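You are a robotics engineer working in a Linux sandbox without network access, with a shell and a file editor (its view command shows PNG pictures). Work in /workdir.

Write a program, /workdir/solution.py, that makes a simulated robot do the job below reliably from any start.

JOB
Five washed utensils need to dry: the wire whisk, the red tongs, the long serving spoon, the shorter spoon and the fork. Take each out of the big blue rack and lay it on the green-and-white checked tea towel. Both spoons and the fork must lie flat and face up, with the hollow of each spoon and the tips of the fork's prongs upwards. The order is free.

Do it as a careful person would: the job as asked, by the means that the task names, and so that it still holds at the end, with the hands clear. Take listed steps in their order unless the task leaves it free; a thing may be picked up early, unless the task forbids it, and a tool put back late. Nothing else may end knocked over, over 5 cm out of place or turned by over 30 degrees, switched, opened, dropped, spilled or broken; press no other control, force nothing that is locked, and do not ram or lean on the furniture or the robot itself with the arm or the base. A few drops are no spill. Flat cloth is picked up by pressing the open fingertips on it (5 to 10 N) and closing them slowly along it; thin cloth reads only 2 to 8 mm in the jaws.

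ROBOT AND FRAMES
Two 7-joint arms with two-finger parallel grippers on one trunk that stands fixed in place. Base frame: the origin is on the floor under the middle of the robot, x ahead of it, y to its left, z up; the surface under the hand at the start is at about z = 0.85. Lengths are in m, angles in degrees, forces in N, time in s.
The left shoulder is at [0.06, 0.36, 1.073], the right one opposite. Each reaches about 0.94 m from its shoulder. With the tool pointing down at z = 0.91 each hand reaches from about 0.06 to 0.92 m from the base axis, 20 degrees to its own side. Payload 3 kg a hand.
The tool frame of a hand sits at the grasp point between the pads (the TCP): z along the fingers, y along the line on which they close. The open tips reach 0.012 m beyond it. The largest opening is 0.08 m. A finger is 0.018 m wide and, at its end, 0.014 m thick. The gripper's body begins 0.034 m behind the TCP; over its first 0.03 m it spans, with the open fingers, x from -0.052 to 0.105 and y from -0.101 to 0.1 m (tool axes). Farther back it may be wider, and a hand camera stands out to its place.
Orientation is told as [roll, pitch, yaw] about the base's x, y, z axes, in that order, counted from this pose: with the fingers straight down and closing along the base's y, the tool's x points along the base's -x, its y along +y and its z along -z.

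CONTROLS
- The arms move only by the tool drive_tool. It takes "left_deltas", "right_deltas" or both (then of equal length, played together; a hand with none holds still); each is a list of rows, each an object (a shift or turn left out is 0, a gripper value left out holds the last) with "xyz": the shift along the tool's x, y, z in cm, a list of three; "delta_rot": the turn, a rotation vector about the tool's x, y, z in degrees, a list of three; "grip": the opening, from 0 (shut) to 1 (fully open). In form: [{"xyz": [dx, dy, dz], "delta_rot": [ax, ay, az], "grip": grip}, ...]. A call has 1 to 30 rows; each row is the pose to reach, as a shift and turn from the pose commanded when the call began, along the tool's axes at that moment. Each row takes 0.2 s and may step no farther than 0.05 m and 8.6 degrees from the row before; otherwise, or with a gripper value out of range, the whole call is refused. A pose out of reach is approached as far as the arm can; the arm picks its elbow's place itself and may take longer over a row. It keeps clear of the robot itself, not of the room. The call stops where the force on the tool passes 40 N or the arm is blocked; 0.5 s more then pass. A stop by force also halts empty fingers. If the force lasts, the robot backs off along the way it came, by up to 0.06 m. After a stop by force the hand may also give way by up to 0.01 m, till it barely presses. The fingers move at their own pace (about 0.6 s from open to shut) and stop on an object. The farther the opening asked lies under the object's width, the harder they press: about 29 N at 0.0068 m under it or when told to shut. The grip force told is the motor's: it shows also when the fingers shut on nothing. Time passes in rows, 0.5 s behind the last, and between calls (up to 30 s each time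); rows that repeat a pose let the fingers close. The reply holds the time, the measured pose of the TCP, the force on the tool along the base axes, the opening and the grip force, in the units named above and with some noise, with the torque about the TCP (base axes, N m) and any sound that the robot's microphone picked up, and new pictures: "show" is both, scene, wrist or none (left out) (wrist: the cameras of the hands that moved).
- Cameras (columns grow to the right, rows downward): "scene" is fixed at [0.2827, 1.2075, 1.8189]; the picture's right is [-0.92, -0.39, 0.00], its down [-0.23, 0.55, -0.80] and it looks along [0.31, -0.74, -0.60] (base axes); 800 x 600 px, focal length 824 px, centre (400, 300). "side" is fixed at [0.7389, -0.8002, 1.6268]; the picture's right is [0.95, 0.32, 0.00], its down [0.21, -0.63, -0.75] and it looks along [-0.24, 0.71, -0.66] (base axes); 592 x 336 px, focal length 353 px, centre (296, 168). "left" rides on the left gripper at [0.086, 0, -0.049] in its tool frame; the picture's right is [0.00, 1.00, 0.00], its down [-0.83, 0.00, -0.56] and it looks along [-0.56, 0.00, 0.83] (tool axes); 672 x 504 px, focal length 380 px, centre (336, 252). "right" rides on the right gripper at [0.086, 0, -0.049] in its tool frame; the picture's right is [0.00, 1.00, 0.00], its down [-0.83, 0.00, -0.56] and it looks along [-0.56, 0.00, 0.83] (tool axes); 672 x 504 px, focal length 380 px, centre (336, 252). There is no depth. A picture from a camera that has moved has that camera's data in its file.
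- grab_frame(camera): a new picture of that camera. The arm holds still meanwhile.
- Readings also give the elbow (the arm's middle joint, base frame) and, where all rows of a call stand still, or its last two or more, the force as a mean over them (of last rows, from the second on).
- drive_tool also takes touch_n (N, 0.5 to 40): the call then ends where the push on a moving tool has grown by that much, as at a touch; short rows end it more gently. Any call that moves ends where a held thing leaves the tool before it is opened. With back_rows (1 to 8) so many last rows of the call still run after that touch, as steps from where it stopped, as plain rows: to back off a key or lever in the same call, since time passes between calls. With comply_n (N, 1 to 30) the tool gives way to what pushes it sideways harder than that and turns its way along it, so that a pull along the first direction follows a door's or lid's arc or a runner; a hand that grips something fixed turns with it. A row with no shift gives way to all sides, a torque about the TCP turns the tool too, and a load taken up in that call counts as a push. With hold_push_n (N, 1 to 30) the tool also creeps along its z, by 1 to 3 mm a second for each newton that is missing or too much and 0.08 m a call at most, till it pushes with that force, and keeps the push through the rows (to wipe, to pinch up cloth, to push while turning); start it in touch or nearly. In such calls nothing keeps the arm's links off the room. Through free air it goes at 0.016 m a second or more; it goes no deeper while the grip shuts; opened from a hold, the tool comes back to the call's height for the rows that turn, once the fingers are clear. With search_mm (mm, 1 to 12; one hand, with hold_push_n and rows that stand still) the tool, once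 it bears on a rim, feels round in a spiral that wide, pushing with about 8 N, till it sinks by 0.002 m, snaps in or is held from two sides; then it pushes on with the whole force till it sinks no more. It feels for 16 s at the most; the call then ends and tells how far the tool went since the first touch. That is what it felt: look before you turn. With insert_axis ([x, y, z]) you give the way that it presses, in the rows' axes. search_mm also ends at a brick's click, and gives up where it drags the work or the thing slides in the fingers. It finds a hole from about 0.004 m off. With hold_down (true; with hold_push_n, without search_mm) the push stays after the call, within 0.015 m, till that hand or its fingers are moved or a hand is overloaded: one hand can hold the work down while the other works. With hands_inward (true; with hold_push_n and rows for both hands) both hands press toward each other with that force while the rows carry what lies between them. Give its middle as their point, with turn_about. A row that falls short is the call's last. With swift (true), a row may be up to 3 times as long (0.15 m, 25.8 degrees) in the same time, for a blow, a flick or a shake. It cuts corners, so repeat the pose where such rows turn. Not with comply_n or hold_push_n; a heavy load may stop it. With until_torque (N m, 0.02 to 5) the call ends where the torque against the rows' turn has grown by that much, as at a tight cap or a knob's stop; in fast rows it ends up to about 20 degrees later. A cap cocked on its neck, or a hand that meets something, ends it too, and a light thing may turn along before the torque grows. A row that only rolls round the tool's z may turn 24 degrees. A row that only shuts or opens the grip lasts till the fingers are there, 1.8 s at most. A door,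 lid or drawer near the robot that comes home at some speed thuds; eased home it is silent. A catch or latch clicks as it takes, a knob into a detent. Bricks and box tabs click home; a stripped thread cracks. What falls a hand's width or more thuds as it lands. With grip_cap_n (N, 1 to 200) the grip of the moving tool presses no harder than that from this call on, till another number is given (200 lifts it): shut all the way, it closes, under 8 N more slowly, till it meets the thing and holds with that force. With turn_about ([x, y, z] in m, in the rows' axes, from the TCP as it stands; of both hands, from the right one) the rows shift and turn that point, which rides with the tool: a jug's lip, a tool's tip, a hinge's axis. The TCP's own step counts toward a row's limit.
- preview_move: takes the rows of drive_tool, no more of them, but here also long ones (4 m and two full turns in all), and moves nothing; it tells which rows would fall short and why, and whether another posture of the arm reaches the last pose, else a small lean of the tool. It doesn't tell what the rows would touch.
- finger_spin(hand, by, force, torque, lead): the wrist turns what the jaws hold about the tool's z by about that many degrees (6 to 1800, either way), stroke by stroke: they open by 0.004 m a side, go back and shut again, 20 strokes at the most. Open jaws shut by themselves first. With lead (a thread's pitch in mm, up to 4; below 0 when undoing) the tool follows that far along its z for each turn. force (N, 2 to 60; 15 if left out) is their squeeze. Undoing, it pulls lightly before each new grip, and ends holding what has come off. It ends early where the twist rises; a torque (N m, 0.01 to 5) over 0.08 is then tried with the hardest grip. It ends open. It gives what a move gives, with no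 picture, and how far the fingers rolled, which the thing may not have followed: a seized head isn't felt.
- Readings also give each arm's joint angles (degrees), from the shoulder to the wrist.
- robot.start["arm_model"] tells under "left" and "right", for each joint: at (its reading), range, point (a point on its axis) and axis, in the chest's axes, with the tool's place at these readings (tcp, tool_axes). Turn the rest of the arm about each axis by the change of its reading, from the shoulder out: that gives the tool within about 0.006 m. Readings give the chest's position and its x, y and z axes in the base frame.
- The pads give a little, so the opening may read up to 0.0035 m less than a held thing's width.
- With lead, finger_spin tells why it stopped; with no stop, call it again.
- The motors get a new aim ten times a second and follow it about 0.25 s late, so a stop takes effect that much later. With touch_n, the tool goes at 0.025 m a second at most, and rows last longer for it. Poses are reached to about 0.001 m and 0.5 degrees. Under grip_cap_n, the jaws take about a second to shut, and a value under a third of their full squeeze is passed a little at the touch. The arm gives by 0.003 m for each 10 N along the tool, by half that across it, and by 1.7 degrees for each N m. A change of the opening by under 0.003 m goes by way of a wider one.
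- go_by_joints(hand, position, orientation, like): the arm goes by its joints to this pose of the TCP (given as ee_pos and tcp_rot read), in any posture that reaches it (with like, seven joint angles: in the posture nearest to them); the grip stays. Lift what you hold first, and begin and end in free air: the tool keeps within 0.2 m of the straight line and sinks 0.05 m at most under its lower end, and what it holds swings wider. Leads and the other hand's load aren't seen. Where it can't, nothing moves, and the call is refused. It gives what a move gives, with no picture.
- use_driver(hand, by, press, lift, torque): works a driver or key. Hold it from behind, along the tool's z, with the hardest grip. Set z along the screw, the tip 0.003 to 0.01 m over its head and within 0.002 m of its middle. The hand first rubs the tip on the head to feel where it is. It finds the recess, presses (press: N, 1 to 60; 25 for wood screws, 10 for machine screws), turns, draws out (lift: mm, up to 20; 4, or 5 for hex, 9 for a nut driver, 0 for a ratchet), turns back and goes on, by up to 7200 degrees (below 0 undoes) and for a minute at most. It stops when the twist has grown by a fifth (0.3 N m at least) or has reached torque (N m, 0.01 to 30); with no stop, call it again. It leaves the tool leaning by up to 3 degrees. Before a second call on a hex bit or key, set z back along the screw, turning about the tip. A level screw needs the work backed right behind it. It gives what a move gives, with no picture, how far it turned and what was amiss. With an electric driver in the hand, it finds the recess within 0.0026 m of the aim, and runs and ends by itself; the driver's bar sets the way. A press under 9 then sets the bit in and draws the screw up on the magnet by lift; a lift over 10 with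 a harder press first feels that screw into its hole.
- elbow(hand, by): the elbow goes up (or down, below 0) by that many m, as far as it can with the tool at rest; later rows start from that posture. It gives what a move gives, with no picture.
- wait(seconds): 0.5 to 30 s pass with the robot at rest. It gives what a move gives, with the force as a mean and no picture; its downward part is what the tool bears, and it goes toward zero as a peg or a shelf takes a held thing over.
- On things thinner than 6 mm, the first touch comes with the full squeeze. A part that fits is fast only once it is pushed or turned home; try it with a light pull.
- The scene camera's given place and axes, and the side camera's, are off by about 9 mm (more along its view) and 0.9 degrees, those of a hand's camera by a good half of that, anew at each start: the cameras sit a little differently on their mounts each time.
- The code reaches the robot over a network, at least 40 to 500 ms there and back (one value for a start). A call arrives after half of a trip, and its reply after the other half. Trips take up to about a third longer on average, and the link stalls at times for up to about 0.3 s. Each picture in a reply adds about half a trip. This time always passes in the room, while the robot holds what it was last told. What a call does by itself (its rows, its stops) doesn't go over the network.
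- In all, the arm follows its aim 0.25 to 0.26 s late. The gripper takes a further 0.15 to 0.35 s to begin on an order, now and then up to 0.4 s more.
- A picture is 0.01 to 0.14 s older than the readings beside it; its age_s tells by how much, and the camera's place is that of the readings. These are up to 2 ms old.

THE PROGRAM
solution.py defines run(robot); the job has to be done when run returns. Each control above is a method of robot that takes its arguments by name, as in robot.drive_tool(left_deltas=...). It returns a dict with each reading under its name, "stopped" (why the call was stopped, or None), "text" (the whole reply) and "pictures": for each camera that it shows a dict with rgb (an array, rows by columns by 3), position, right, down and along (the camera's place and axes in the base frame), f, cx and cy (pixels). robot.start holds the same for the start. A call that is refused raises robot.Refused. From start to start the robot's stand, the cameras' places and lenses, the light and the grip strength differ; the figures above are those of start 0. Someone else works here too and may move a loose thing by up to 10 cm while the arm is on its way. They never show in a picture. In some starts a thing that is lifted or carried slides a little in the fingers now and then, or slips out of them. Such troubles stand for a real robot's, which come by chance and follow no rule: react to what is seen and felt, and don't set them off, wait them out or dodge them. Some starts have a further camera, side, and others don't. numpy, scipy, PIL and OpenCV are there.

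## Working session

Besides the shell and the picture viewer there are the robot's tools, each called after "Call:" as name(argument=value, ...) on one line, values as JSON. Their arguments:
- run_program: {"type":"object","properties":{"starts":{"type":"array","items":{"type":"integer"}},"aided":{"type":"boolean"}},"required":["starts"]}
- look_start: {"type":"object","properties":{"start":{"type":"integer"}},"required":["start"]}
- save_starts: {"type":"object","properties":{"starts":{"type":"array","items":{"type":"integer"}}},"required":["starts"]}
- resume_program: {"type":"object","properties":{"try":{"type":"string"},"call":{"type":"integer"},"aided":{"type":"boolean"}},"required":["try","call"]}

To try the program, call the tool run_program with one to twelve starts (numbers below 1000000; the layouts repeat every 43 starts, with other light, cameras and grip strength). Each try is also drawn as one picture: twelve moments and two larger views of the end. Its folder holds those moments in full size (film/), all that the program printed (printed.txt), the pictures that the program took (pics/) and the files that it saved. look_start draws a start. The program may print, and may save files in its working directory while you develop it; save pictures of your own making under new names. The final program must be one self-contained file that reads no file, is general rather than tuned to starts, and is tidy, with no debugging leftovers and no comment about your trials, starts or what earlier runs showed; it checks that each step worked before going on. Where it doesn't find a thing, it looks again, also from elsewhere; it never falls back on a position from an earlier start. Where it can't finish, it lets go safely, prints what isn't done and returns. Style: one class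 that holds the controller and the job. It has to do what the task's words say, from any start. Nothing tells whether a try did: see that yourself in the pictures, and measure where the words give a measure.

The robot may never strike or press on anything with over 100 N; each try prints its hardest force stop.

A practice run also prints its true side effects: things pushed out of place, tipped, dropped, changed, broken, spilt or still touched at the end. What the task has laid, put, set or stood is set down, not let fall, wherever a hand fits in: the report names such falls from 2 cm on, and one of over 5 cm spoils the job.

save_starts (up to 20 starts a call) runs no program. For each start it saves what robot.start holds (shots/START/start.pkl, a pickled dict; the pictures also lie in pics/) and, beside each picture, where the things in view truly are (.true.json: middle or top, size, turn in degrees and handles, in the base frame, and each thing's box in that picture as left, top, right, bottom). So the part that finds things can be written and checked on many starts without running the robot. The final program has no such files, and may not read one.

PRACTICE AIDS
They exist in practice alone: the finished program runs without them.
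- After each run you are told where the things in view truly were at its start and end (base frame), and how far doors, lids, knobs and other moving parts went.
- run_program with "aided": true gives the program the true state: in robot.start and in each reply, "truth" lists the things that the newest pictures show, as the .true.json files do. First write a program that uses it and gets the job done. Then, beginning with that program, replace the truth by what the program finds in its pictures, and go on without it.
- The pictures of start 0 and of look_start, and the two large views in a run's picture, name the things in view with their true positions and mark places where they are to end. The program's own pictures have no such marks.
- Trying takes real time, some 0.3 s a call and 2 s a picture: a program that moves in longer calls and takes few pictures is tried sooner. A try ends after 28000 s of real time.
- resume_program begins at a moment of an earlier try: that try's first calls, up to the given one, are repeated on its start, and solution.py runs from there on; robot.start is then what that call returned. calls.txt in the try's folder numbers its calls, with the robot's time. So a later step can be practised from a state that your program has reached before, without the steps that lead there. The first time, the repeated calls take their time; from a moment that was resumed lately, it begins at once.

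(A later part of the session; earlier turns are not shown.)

```bash
cd /workdir; ls dev runs | head -100; wc -l dev/main.py
```

```text
dev:
ba.py
base.py
brief.py
build.sh
cache_010_start3.pkl
cache_010_start4.pkl
cache_012_start1.pkl
cache_012_start3.pkl
cache_012_start4.pkl
cache_012_start9.pkl
cache_whisk.pkl
exp1.py
exp2.py
exp3.py
harness.py
hm.py
m_left.png
m_right.png
m_scene.png
main.py
main_old.py
main_v1.py
main_v2.py
main_v3.py
match.py
mont.py
mtest.py
pc.py
pm.py
rec.py
summ.py
t1.py
t10.py
t11.py
t12.py
t13.py
t14.py
t15.py
t16.py
t17.py
t18.py
t19.py
t2.py
t3.py
t4.py
t5.py
t6.py
t7.py
t8.py
t9.py
v.png
v2.png
vis.py
z.png

runs:
004_start0
005_start2
006_start1
006_start11
006_start3
006_start4
006_start5
006_start6
006_start7
006_start8
007_start26
007_start3
008_start26
008_start3
009_start3
009_start4
010_start3
010_start4
011_start4
012_start1
012_start3
012_start4
012_start9
013_start1
013_start10
013_start12
013_start13
013_start14
013_start15
013_start16
013_start3
014_start13
014_start16
014_start17
014_start3
969 dev/main.py
```

```bash
cd /workdir; sed -n 1,480p dev/main.py
```

```text
"""Takes five washed utensils out of the blue rack and lays them on the checked tea towel."""
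import functools
import itertools

import cv2
import numpy as np
from scipy.optimize import least_squares
from scipy.spatial.transform import Rotation

# ---- The robot (lengths in m, angles in degrees) ----
TOOL_DOWN = np.diag([-1.0, 1.0, -1.0])
SHOULDER = {"left": np.array([0.06, 0.36, 1.073]), "right": np.array([0.06, -0.36, 1.073])}
WRIST_REACH = 0.713
CAMERA_ON_TOOL = np.array([0.086, 0.0, -0.049])
GAZE = np.radians(27.0)  # from the tool's z to the middle of what the fingers leave in view
MAX_OPENING = 0.08
FINGERTIP = 0.012
COUNTER_Z = 0.85
TRAVEL_Z = 1.02
CARRY_Z = 1.15  # a utensil clears the rack's rim from here even if it swings down in the fingers
LEAN = 15.0  # the hand holds things at this pitch, which extends its reach and its camera's view
REST = {"left": np.array([0.35, 0.55, 1.25]), "right": np.array([0.42, -0.4, 1.2])}
MEETING = np.array([0.45, 0.0, 1.1])  # where one hand passes a thing to the other

# ---- The things ----
RED, GREEN, BLUE = range(3)
RACK_FLOOR_Z = COUNTER_Z + 0.013
RACK_RIM_Z = COUNTER_Z + 0.102
RACK_HALF_SIZE = 0.25
RACK_WALL = 0.012
CLOTH_Z = COUNTER_Z + 0.004
# A utensil's pose is (x, y, z, yaw, pitch, roll) of the point under its middle, with x towards its head.
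# Its shape is made of strands of oval sections: (x, y, z, half width, half height) in mm and how solid it is there.
# The spoons come last, so that nothing that is laid later can rock them.
SHAPES = {
    "tongs": [[(-108, 9 * side, 15, 2.5, 10, 1), (31, 24 * side, 15, 2.5, 9, 1), (35, 24.5 * side, 15, 2, 8, -1),
               (72, 28 * side, 15, 2, 8, -1), (78, 29 * side, 15, 3, 10, 1), (108, 31.5 * side, 15, 3, 15, 1),
               (129, 33 * side, 15, 2, 6, 1)] for side in (-1, 1)] + [[(-138, 0, 15, 6, 6, 1), (-120, 0, 15, 9, 12, 1)]],
    "whisk": [[(-134, 0, 11, 10, 10, 1), (-24, 0, 17, 10.5, 10.5, 1), (-16, 0, 17, 5, 5, 1), (20, 0, 20, 11, 11, 0.7),
               (60, 0, 23, 21, 21, 0.4), (100, 0, 26, 27, 27, 0.3), (125, 0, 28, 22, 22, 0.3), (143, 0, 29, 6, 6, 0.3)]],
    "fork": [[(-96, 0, 2, 3, 1, 1), (-90, 0, 2, 5, 1, 1), (-75, 0, 2, 4.7, 1, 1), (-20, 0, 9, 3.6, 1, 1),
              (5, 0, 11, 2.8, 1, 1), (15, 0, 11, 2.5, 1, 1), (25, 0, 9, 6.5, 1, 1), (35, 0, 7, 11, 1, 1),
              (48, 0, 3, 12, 1, 1), (52, 0, 2, 12, 1, 0.5), (62, 0, 1, 12, 1, 0.5), (80, 0, 7, 12, 1, 0.5),
              (97, 0, 20, 11, 1, 0.4)]],
    "serving spoon": [[(-134, 0, 2, 3, 1, 1), (-125, 0, 2, 8.3, 1, 1), (-100, 0, 2.5, 8, 1, 1), (-20, 0, 14, 6, 1, 1),
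                       (32, 0, 21, 4.2, 1, 1), (53, 0, 19.5, 5, 1, 1), (60, 0, 19, 15, 2, 1), (72, 0, 18, 24, 3, 1),
                       (94, 0, 16, 28.5, 3, 1), (112, 0, 15, 24, 3, 1), (126, 0, 14, 14, 2, 1), (134, 0, 14, 3, 1, 1)]],
    "spoon": [[(-94, 0, 2, 3, 1, 1), (-88, 0, 2, 6, 1, 1), (-70, 0, 2, 5.7, 1, 1), (-10, 0, 12.5, 3.8, 1, 1),
               (20, 0, 17, 2.8, 1, 1), (34, 0, 16, 3.5, 1, 1), (40, 0, 15, 11, 1, 1), (50, 0, 13, 17, 2, 1),
               (64, 0, 12, 19.5, 2, 1), (78, 0, 11, 17, 2, 1), (88, 0, 11, 11, 1, 1), (94, 0, 11, 3, 1, 1)]],
}
GRIP_AT = {"tongs": -0.005, "whisk": -0.045, "fork": -0.008, "serving spoon": 0.012, "spoon": 0.0}
HELD_WIDTH = {"tongs": (0.008, 0.024), "whisk": (0.015, 0.025), "fork": (0.0035, 0.013),
              "serving spoon": (0.0045, 0.017), "spoon": (0.0035, 0.013)}
NEEDS_LEVEL = {"tongs": 0.1, "whisk": 0.3, "fork": 0.7, "serving spoon": 1.0, "spoon": 1.0}
FACE_UP = ("fork", "serving spoon", "spoon")
MAX_TILT = 22.0
MAX_TRIES = 7
HANDOVER_GAP = 0.033  # along a handle, between the two hands' grips
SEEN = 0.42  # the least agreement between a shape and the pictures that counts as seeing it
SURE = 0.58  # and the agreement that needs no second look


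def rotation(angles):
    """The tool's axes for (yaw, pitch, roll)."""
    return Rotation.from_euler("ZYX", angles, degrees=True).as_matrix() @ TOOL_DOWN


def heading(yaw):
    """The level unit vector at this yaw."""
    return np.array([np.cos(np.radians(yaw)), np.sin(np.radians(yaw)), 0.0])


def wrap(angle, low=-180.0, period=360.0):
    return (angle - low) % period + low


def azimuth(hand, position):
    return np.degrees(np.arctan2(position[1] - SHOULDER[hand][1], position[0] - SHOULDER[hand][0]))


def wrist_yaw(hand, position, yaw):
    """The same yaw, counted as the wrist joint reaches it at this position."""
    return wrap(yaw, azimuth(hand, position) + (-135.0 if hand == "right" else -225.0))


def stretch(hand, position, angles):
    """The distance from the shoulder to the wrist that a tool pose needs."""
    axis = rotation(angles)[:, 2]
    arm = position - 0.207 * axis - SHOULDER[hand]
    return np.hypot(np.linalg.norm(np.cross(arm, axis)) - 0.088, arm @ axis)


def in_reach(hand, position, angles):
    """The position, drawn towards the shoulder till the arm reaches it with ease."""
    position = np.array(position)
    while stretch(hand, position, angles) > WRIST_REACH - 0.015 and position[0] > 0.2:
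        position -= 0.005 * heading(azimuth(hand, position))
    return position


def viewing_pose(target, eye, yaw):
    """The tool pose at which a hand camera at `eye` has `target` in the middle of its free view."""
    ray = (target - eye) / np.linalg.norm(target - eye)
    roll = np.arcsin(ray @ heading(yaw + 90) / np.cos(GAZE))
    pitch = np.arctan2(np.tan(GAZE), np.cos(roll)) - np.arctan2(ray @ heading(yaw), -ray[2])
    angles = np.array([yaw, np.degrees(pitch), np.degrees(roll)])
    return eye - rotation(angles) @ CAMERA_ON_TOOL, angles


# ---- Pictures ----
def remount(view, mount):
    """The view with its camera shifted and turned by `mount`, given in the camera's axes."""
    return dict(view, position=view["position"] + mount[:3] @ view["axes"],
                axes=Rotation.from_rotvec(mount[3:]).as_matrix() @ view["axes"])


def project(view, points):
    local = (points - view["position"]) @ view["axes"].T
    return local[..., :2] / np.maximum(local[..., 2:], 1e-3) * view["f"] + view["centre"]


def sample(view, image, points):
    """The values of an image of this view at points in the room; NaN outside of it."""
    pixels = project(view, points).astype(np.float32)
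    return cv2.remap(image, pixels, None, cv2.INTER_LINEAR, borderValue=(np.nan,) * 4)


def plane(centre, yaw, half_size, cell):
    """A level grid of points whose first index runs along `yaw`."""
    along, across = (np.arange(-round(half / cell), round(half / cell) + 1) * cell for half in half_size)
    return centre + along[:, None, None] * heading(yaw) + across[None, :, None] * heading(yaw + 90)


def make_view(picture):
    """A picture as white-balanced logarithms of its colours, with its camera's data."""
    colour = np.log(picture["rgb"].astype(np.float32) + 12.0)
    grey = colour[(np.ptp(colour, axis=2) < 0.18) & (colour[..., 1] > 4.0) & (colour[..., 1] < 5.5)]
    return {"colour": colour - (np.median(grey - grey[:, 1:2], axis=0) if len(grey) else 0.0),
            "position": np.array(picture["position"]),
            "axes": np.array([picture["right"], picture["down"], picture["along"]]),
            "f": picture["f"], "centre": np.array([picture["cx"], picture["cy"]]) - 0.5}


def tint(colour, channel):
    """How far one colour channel exceeds both others."""
    return colour[..., channel] - np.maximum(colour[..., channel - 1], colour[..., channel - 2])


def largest_patch(mask, gap):
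    """The largest region of a mask once gaps of so many cells are closed."""
    mask = cv2.morphologyEx(mask.astype(np.uint8), cv2.MORPH_OPEN, np.ones((3, 3)))
    mask = cv2.morphologyEx(np.pad(mask, gap), cv2.MORPH_CLOSE, np.ones((gap, gap)))[gap:-gap, gap:-gap]
    count, labels, stats, _ = cv2.connectedComponentsWithStats(mask)
    return labels == 1 + np.argmax(stats[1:, cv2.CC_STAT_AREA]) if count > 1 else mask > 0


def texture(view, points):
    """The local contrast of the red channel, in which the towel's stripes are darkest."""
    red = sample(view, np.ascontiguousarray(view["colour"][..., 0]), points)
    seen = np.isfinite(red)
    red = np.where(seen, red, np.nanmean(red))
    return cv2.GaussianBlur(red, (0, 0), 0.8) - cv2.GaussianBlur(red, (0, 0), 10), seen


def fit_mount(views, centre):
    """How the camera truly sits on the hand: the mount with which all rays to the towel's checks meet."""
    mount = np.zeros(6)
    grid = plane(centre, 0.0, (0.23, 0.27), 0.001)
    for _ in range(2):
        placed = [remount(view, mount) for view in views]
        images = [np.clip(128 + 200 * texture(view, grid)[0], 0, 255).astype(np.uint8) for view in placed]
        cloth = largest_patch(tint(sample(placed[0], placed[0]["colour"], grid), GREEN) > 0.12, 41)
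        corners = cv2.goodFeaturesToTrack(images[0], 400, 0.03, 7, blockSize=7,
                                          mask=cv2.erode(cloth.astype(np.uint8), np.ones((9, 9))))
        rays, good = [], []
        for view, image in zip(placed, images):
            likeness = cv2.matchTemplate(image[30:-30, 30:-30], images[0][60:-60, 60:-60], cv2.TM_CCOEFF_NORMED)
            shift = np.float32(cv2.minMaxLoc(likeness)[3]) - 30
            flow = dict(winSize=(17, 17), maxLevel=1, flags=cv2.OPTFLOW_USE_INITIAL_FLOW)
            there, found, error = cv2.calcOpticalFlowPyrLK(images[0], image, corners, corners + shift, **flow)
            back = cv2.calcOpticalFlowPyrLK(image, images[0], there, there - shift, **flow)[0]
            good.append(((found > 0) & (error < 14) & (np.linalg.norm(back - corners, axis=2) < 0.5))[:, 0])
            ray = (grid[0, 0] + np.pad(there[:, 0, ::-1], ((0, 0), (0, 1))) * 0.001 - view["position"]) @ view["axes"].T
            rays.append(ray / np.linalg.norm(ray, axis=1, keepdims=True))
        shared = np.sum(good, axis=0) >= 3
        rays, good = np.array(rays)[:, shared], np.array(good)[:, shared]

        def misses(trial):
            moved = [remount(view, trial) for view in views]
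            eyes = np.array([view["position"] for view in moved])
            ways = rays @ np.array([view["axes"] for view in moved])
            aside = (np.eye(3) - ways[..., :, None] * ways[..., None, :]) * good[..., None, None]
            spots = np.linalg.solve(aside.sum(0), np.einsum("vpij,vj->pi", aside, eyes)[..., None])[..., 0]
            return np.append(np.einsum("vpij,vpj->vpi", aside, spots - eyes[:, None])[good] / 0.0004, trial / 0.005)

        mount = least_squares(misses, mount, loss="soft_l1", f_scale=0.5, x_scale=0.005).x
    return mount


# ---- The towel and the rack ----
def outline(views, grid, channel):
    """The rectangle (middle, yaw, half sizes) round the largest green or blue patch on a 2 mm grid, or None."""
    least, gap = {GREEN: (0.05, 23), BLUE: (0.16, 9)}[channel]
    tints = np.array([tint(sample(view, cv2.blur(view["colour"], (3, 3)), grid), channel) for view in views])
    patch = grid[largest_patch((tints > least).sum(axis=0) > 0.5 * np.isfinite(tints).sum(axis=0), gap)]
    if len(patch) * 0.002 ** 2 < 0.025:
        return None
    middle, size, yaw = cv2.minAreaRect(patch[:, :2].astype(np.float32))
    if size[0] > size[1]:
        size, yaw = size[::-1], yaw + 90
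    return np.array([*middle, np.median(patch[:, 2])]), wrap(yaw, -90, 180), np.array(size) / 2 + 0.001


def relief(views, centre, yaw, half_size):
    """A 4 mm grid of points on the towel, each at the height where the views agree on its pattern."""
    grid = plane(centre, yaw, half_size, 0.001)
    heights = COUNTER_Z + np.arange(-0.004, 0.047, 0.002)
    discord = []
    for height in heights:
        grid[..., 2] = height
        contrast, seen = map(np.array, zip(*(texture(view, grid) for view in views)))
        count, contrast = seen.sum(axis=0, dtype=np.float32), seen * contrast
        energy = (contrast ** 2).sum(axis=0)
        shared, whole = (cv2.GaussianBlur(image, (0, 0), 4)[::4, ::4]
                         for image in (contrast.sum(axis=0) ** 2 - energy, (count - 1) * energy))
        discord.append(1 - shared / (whole + 0.02) + height - heights[0])
    weight = (np.min(discord, axis=0) / discord) ** 12
    grid = grid[::4, ::4].copy()
    grid[..., 2] = cv2.medianBlur(np.float32(np.tensordot(heights, weight, 1) / weight.sum(axis=0)), 3)
    return grid


def within(rectangle, points):
    """How far points lie inside a rectangle."""
    middle, yaw, half_size = rectangle
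    return (half_size - np.abs((points - middle) @ np.array([heading(yaw), heading(yaw + 90)]).T)).min(axis=-1)


def walls(rack):
    """Points on both faces of the rack's walls."""
    middle, yaw, half_size = rack
    line = np.linspace(-1, 1, 51)
    square = np.vstack([np.column_stack([line, 0 * line + side])[:, ::order] for side in (-1, 1) for order in (-1, 1)])
    axes = np.array([heading(yaw), heading(yaw + 90)])
    return np.vstack([middle + square * (half_size - inset) @ axes - [0, 0, depth]
                      for inset in (0, RACK_WALL) for depth in (0, 0.02, 0.04)])


# ---- The utensils ----
@functools.cache
def sections(name):
    """The utensil's sections at close steps, in m."""
    rows = []
    for strand in map(np.array, SHAPES[name]):
        along = np.arange(strand[0, 0], strand[-1, 0], 2.5)
        rows.append(np.column_stack([np.interp(along, strand[:, 0], column) for column in strand.T]))
    return np.vstack(rows) * ([0.001] * 5 + [1])


def half_width(name, along):
    strand = np.array(SHAPES[name][0]) / 1000
    return np.interp(along, strand[:, 0], np.abs(strand[:, 1]) + strand[:, 3])


def frame(pose):
    return Rotation.from_euler("ZYX", pose[..., 3:], degrees=True).as_matrix()


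def spine(name, pose):
    """The middles of the utensil's sections in the room."""
    return pose[:3] + sections(name)[:, :3] @ frame(pose).T


def skin(name, pose):
    """Points on the utensil's sides and top."""
    shape, middles, side = sections(name), spine(name, pose), heading(pose[3] + 90)
    return np.vstack([middles + shape[:, 3:4] * side, middles - shape[:, 3:4] * side, middles + shape[:, 4:5] * [0, 0, 1]])


def distance_to(name, pose, points):
    """How far points lie outside the utensil's outline, seen from above."""
    along, aside = ((points - pose[:3]) @ heading(pose[3] + turn) for turn in (0, 90))
    ends = sections(name)[:, 0]
    return np.maximum(np.abs(aside) - half_width(name, along), np.maximum(ends.min() - along, along - ends.max()))


def tilt(pose):
    return np.degrees(np.arccos(np.clip(frame(pose)[2, 2], -1, 1)))


def is_face_down(name, pose):
    return name in FACE_UP and tilt(pose) > 90


def both_faces(name, pose, ground):
    """The poses in which the utensil would rest at this place: face up and, if that differs, face down."""
    shape, pitches = sections(name), np.arange(-15.0, 15.0)
    lifts = np.max(shape[:, 2] + shape[:, 4] + np.outer(np.tan(np.radians(pitches)), shape[:, 0]), axis=1)
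    faces = [(ground, pose[3], 0, 0), (ground + lifts.min(), pose[3], pitches[np.argmin(lifts)], 180)]
    return [np.array([*pose[:2], *face]) for face in faces[:1 + (name in FACE_UP)]]


def features(view, name):
    """The view's colours, how like the utensil each pixel is (red for the tongs, else colourless), and its fine lines."""
    colour = view["colour"]
    if name == "tongs":
        alike = tint(colour, RED) / 0.3 - 0.5
    else:
        green = colour[..., 1] - (colour[..., 0] + colour[..., 2]) / 2
        alike = 1.15 - np.maximum(np.maximum(tint(colour, BLUE) / 0.3, green / 0.1), tint(colour, RED) / 0.5)
    lines = np.maximum(*(cv2.morphologyEx(np.nan_to_num(colour[..., 1]), kind, np.ones((3, 3)))
                         for kind in (cv2.MORPH_TOPHAT, cv2.MORPH_BLACKHAT)))
    lines = cv2.GaussianBlur(lines, (0, 0), 1.5) ** 2
    return np.dstack([colour, np.clip(alike, 0, 1), lines / (lines + 0.0064)]).astype(np.float32)


def unbroken(alike, window):
    """The likeness, much lessened where the rack's bars or the towel's stripes cross within the window."""
    alike = np.nan_to_num(alike, nan=1.0)
    return 0.25 * alike + 0.75 * cv2.morphologyEx(alike, cv2.MORPH_OPEN, np.ones(window))


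def agreement(view, image, shape, poses, band):
    """For each pose and section, how well the image shows the section's two edges and what lies between them."""
    axes = frame(poses)
    middle = poses[:, None, :3] + shape[:, :3] @ axes.transpose(0, 2, 1)
    normal = np.cross(axes[:, None, :, 0], middle - view["position"])
    normal /= np.linalg.norm(normal, axis=2, keepdims=True)
    extent = np.linalg.norm(normal @ axes[:, :, 1:] * shape[:, 3:5], axis=2, keepdims=True)
    centre = project(view, middle)
    rim = project(view, middle + normal * extent) - centre
    pixel = 1 / np.maximum(np.linalg.norm(rim, axis=2, keepdims=True), 0.1)
    inner, outer, far = np.maximum(1 - band * pixel, 0), 1 + band * pixel, 1 + 5 * pixel
    spots = np.array([centre + share * rim for share in (-outer, -inner, 0, inner, outer, -far, far)], np.float32)
    values = cv2.remap(image, spots.reshape(-1, len(shape), 2), None, cv2.INTER_LINEAR, borderValue=(np.nan,) * 4)
    values[..., 3] = unbroken(values[..., 3], (1, 13))
    values = values.reshape(len(spots), len(poses), len(shape), -1)
    step = np.linalg.norm(values[[0, 4], ..., :3] - values[[1, 3], ..., :3], axis=3)
    contrast = values[1:4, ..., 3].mean(axis=0) - values[[0, 4], ..., 3].mean(axis=0)
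    wires = values[1:4, ..., 4].mean(axis=0) - values[5:, ..., 4].mean(axis=0)
    marks = 0.5 * (step / (step + 0.3)).mean(axis=0) + contrast * shape[:, 5] + 2.5 * wires * (1 - np.abs(shape[:, 5]))
    return np.where(np.isnan(values[2, ..., 0]), np.nan, marks)


def refine(views, name, pose, spread):
    """The pose near this one that agrees best with the views, and its agreement.

    `spread` tells how far to search: along, across and up, then in yaw, pitch and roll."""
    shape = sections(name)
    weight = np.tile(np.where(shape[:, 3] > 0.011, 2 * shape[:, 5], 1.0), len(views))
    images = [features(view, name) for view in views]
    random = np.random.default_rng(0)
    spread, axes = np.array(spread), np.array([heading(pose[3]), heading(pose[3] + 90), [0, 0, 1]])
    for band in (5, 4, 3, 2.5, 2, 2, 1.5, 1.5, 1.5, 1.5, 1.5, 1.5):
        steps = np.vstack([np.zeros(6), random.normal(size=(160, 6)) * spread])
        poses = pose + np.hstack([steps[:, :3] @ axes, steps[:, 3:]])
        marks = np.hstack([agreement(view, image, shape, poses, band) for view, image in zip(views, images)])
        scores = np.nan_to_num(marks) @ weight / (np.isfinite(marks) @ weight + 5)
        best = np.argsort(-scores)[:10]
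        pose = poses[best[:4]].mean(axis=0)
        spread = 0.55 * spread + 0.45 * steps[best].std(axis=0)
    return poses[best[0]], scores[best[0]]


def stencils(name, cell):
    """The utensil from above, as weights for the likeness and for the edges of an image."""
    shape = sections(name)
    outside = np.abs(np.arange(-22, 23) * cell - shape[:, 1:2]) - shape[:, 3:4]
    zones = np.array([outside < 0, (outside > 0.001) & (outside < 0.007), np.abs(outside) < 0.0015], np.float32)
    body, surround, rim = zones / np.maximum(zones.sum(axis=2, keepdims=True), 1)
    rows = np.abs(np.arange(-75, 76)[:, None] * cell - shape[:, 0]) / cell
    share = np.maximum(1 - rows, 0) / len(shape)
    return np.float32(share @ ((body - surround) * shape[:, 5:])), np.float32(share @ rim)


def guesses(view, name, region, count=6):
    """Rough poses at which the utensil may lie in a rectangle, from a view from above."""
    cell, centre = 0.002, region[0]
    body, rim = stencils(name, cell)
    image = features(dict(view, colour=cv2.GaussianBlur(view["colour"], (0, 0), 0.6)), name)
    peaks = []
    for yaw in range(0, 180, 3):
        grid = plane(centre + [0, 0, 0.01], yaw, np.max(region[2]) * 1.1 + np.array([0.13, 0.044]), cell)
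        flat = sample(view, image, grid)
        inside = np.isfinite(flat[..., 3]) & (within(region, grid) > 0)
        step = np.nan_to_num(np.linalg.norm(np.gradient(flat[..., :3], axis=1), axis=2))
        alike = np.where(inside, unbroken(flat[..., 3], (17, 1)), np.float32(0.3))
        for turn, way in ((0, 1), (180, -1)):
            score = (cv2.matchTemplate(alike, body[::way].copy(), cv2.TM_CCORR)
                     + 0.5 * cv2.matchTemplate(inside * step / (step + 0.15), rim[::way].copy(), cv2.TM_CCORR))
            for _ in range(3):
                row, column = np.unravel_index(np.argmax(score), score.shape)
                peaks.append((score[row, column], [*grid[row + 75, column + 22, :2], centre[2], yaw + turn, 0, 0]))
                score[max(row - 50, 0):row + 50, max(column - 8, 0):column + 8] = -1
    chosen = []
    for _, pose in sorted(peaks, reverse=True):
        if len(chosen) < count and not any(abs(wrap(pose[3] - other[3])) < 20 and distance_to(name, other, pose[:3]) < 0.015
                                           for other in chosen):
            chosen.append(np.array(pose))
    return chosen


def cheapest(costs, clash):
    """One option from each list of costs, with the least sum; clash(i, j) adds a cost to each pair of options."""
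    choices, totals = np.zeros((1, 0), int), np.zeros(1)
    for later, cost in enumerate(costs):
        sums = totals[:, None] + cost + sum(clash(earlier, later)[choices[:, earlier]] for earlier in range(later))
        kept = np.argsort(sums, axis=None)[:20000]
        choices, totals = np.column_stack([choices[kept // len(cost)], kept % len(cost)]), sums.flat[kept]
    return choices[0]


def search(views, names, region, spread, known):
    """Pose and agreement of those of these utensils that the views show in a rectangle, apart from the known ones."""
    def same(name, pose, other, other_pose):
        return np.mean(distance_to(other, other_pose, spine(name, pose)) < 0.003) > 0.45

    options = []
    for name in names:
        fits = [refine(views, name, pose, spread) for rough in guesses(views[0], name, region)
                for pose in both_faces(name, rough, region[0][2])]
        options.append([(pose, score) for pose, score in fits if not any(same(name, pose, *item) for item in known.items())]
                       + [(None, SEEN)])

    def clash(first, second):
        return np.array([[a is not None and b is not None
                          and (same(names[first], a, names[second], b) or same(names[second], b, names[first], a))
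                          for b, _ in options[second]] for a, _ in options[first]], float)

    choice = cheapest([np.array([-score for _, score in fits]) for fits in options], clash)
    return {name: fits[index] for name, fits, index in zip(names, options, choice) if fits[index][0] is not None}


# ---- Room for the hand ----
def clearance(position, angles, opening, obstacles):
    """The least distance to these points from the hand's body and, given an opening, from its jaws."""
    local = (obstacles - position) @ rotation(angles)
    boxes = [[(-0.052, -0.101, -0.2), (0.105, 0.101, -0.034)]]
    if opening is not None:
        boxes.append([(-0.009, -opening / 2 - 0.016, -0.034), (0.009, opening / 2 + 0.016, FINGERTIP)])
    return min(np.maximum(low - local, local - high).max(axis=1).min() for low, high in np.array(boxes))


def tip_depth(pitch):
    """From the TCP down to the lowest edge of the fingertips."""
    return FINGERTIP * np.cos(np.radians(pitch)) + 0.009 * np.sin(np.radians(abs(pitch)))


def hand_pose(pose, along, facing):
    """The tool pose that grips a lying utensil so far from its middle; the camera is over its head if facing > 0."""
    position = pose[:3] + along * heading(pose[3]) + [0, 0, tip_depth(LEAN) + 0.001]
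    return position, np.array([pose[3] + 90 + 90 * facing, LEAN, 0.0])


def reachable(position, angles):
    """Whether the right hand reaches this pose."""
    wrist = position - 0.207 * rotation(angles)[:, 2]
    return (-115 < wrist_yaw("right", wrist, angles[0]) - azimuth("right", wrist) < 205
            and stretch("right", position, angles) < WRIST_REACH)


def release_opening(name):
    return 2 * half_width(name, GRIP_AT[name]) + 0.012


class DryingJob:
    """Moves the arms, looks, and takes the utensils over one by one."""

    def __init__(self, robot):
        self.robot = robot
        self.state = robot.start
        self.aim = {hand: self.pose(hand) for hand in REST}  # the pose that each hand was last told
        self.mount = np.zeros(6)
        self.rack = self.towel = self.surface = None
        self.spots = {}  # for each utensil, the places on the towel where it could be laid
        self.poses = {}  # where each utensil was last seen
        self.lifted = set()  # those that have been in the hand
        self.laid = set()  # those that were set down on the towel when they last left the hand
        self.origin = None  # the tool pose at which the held utensil was gripped
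```

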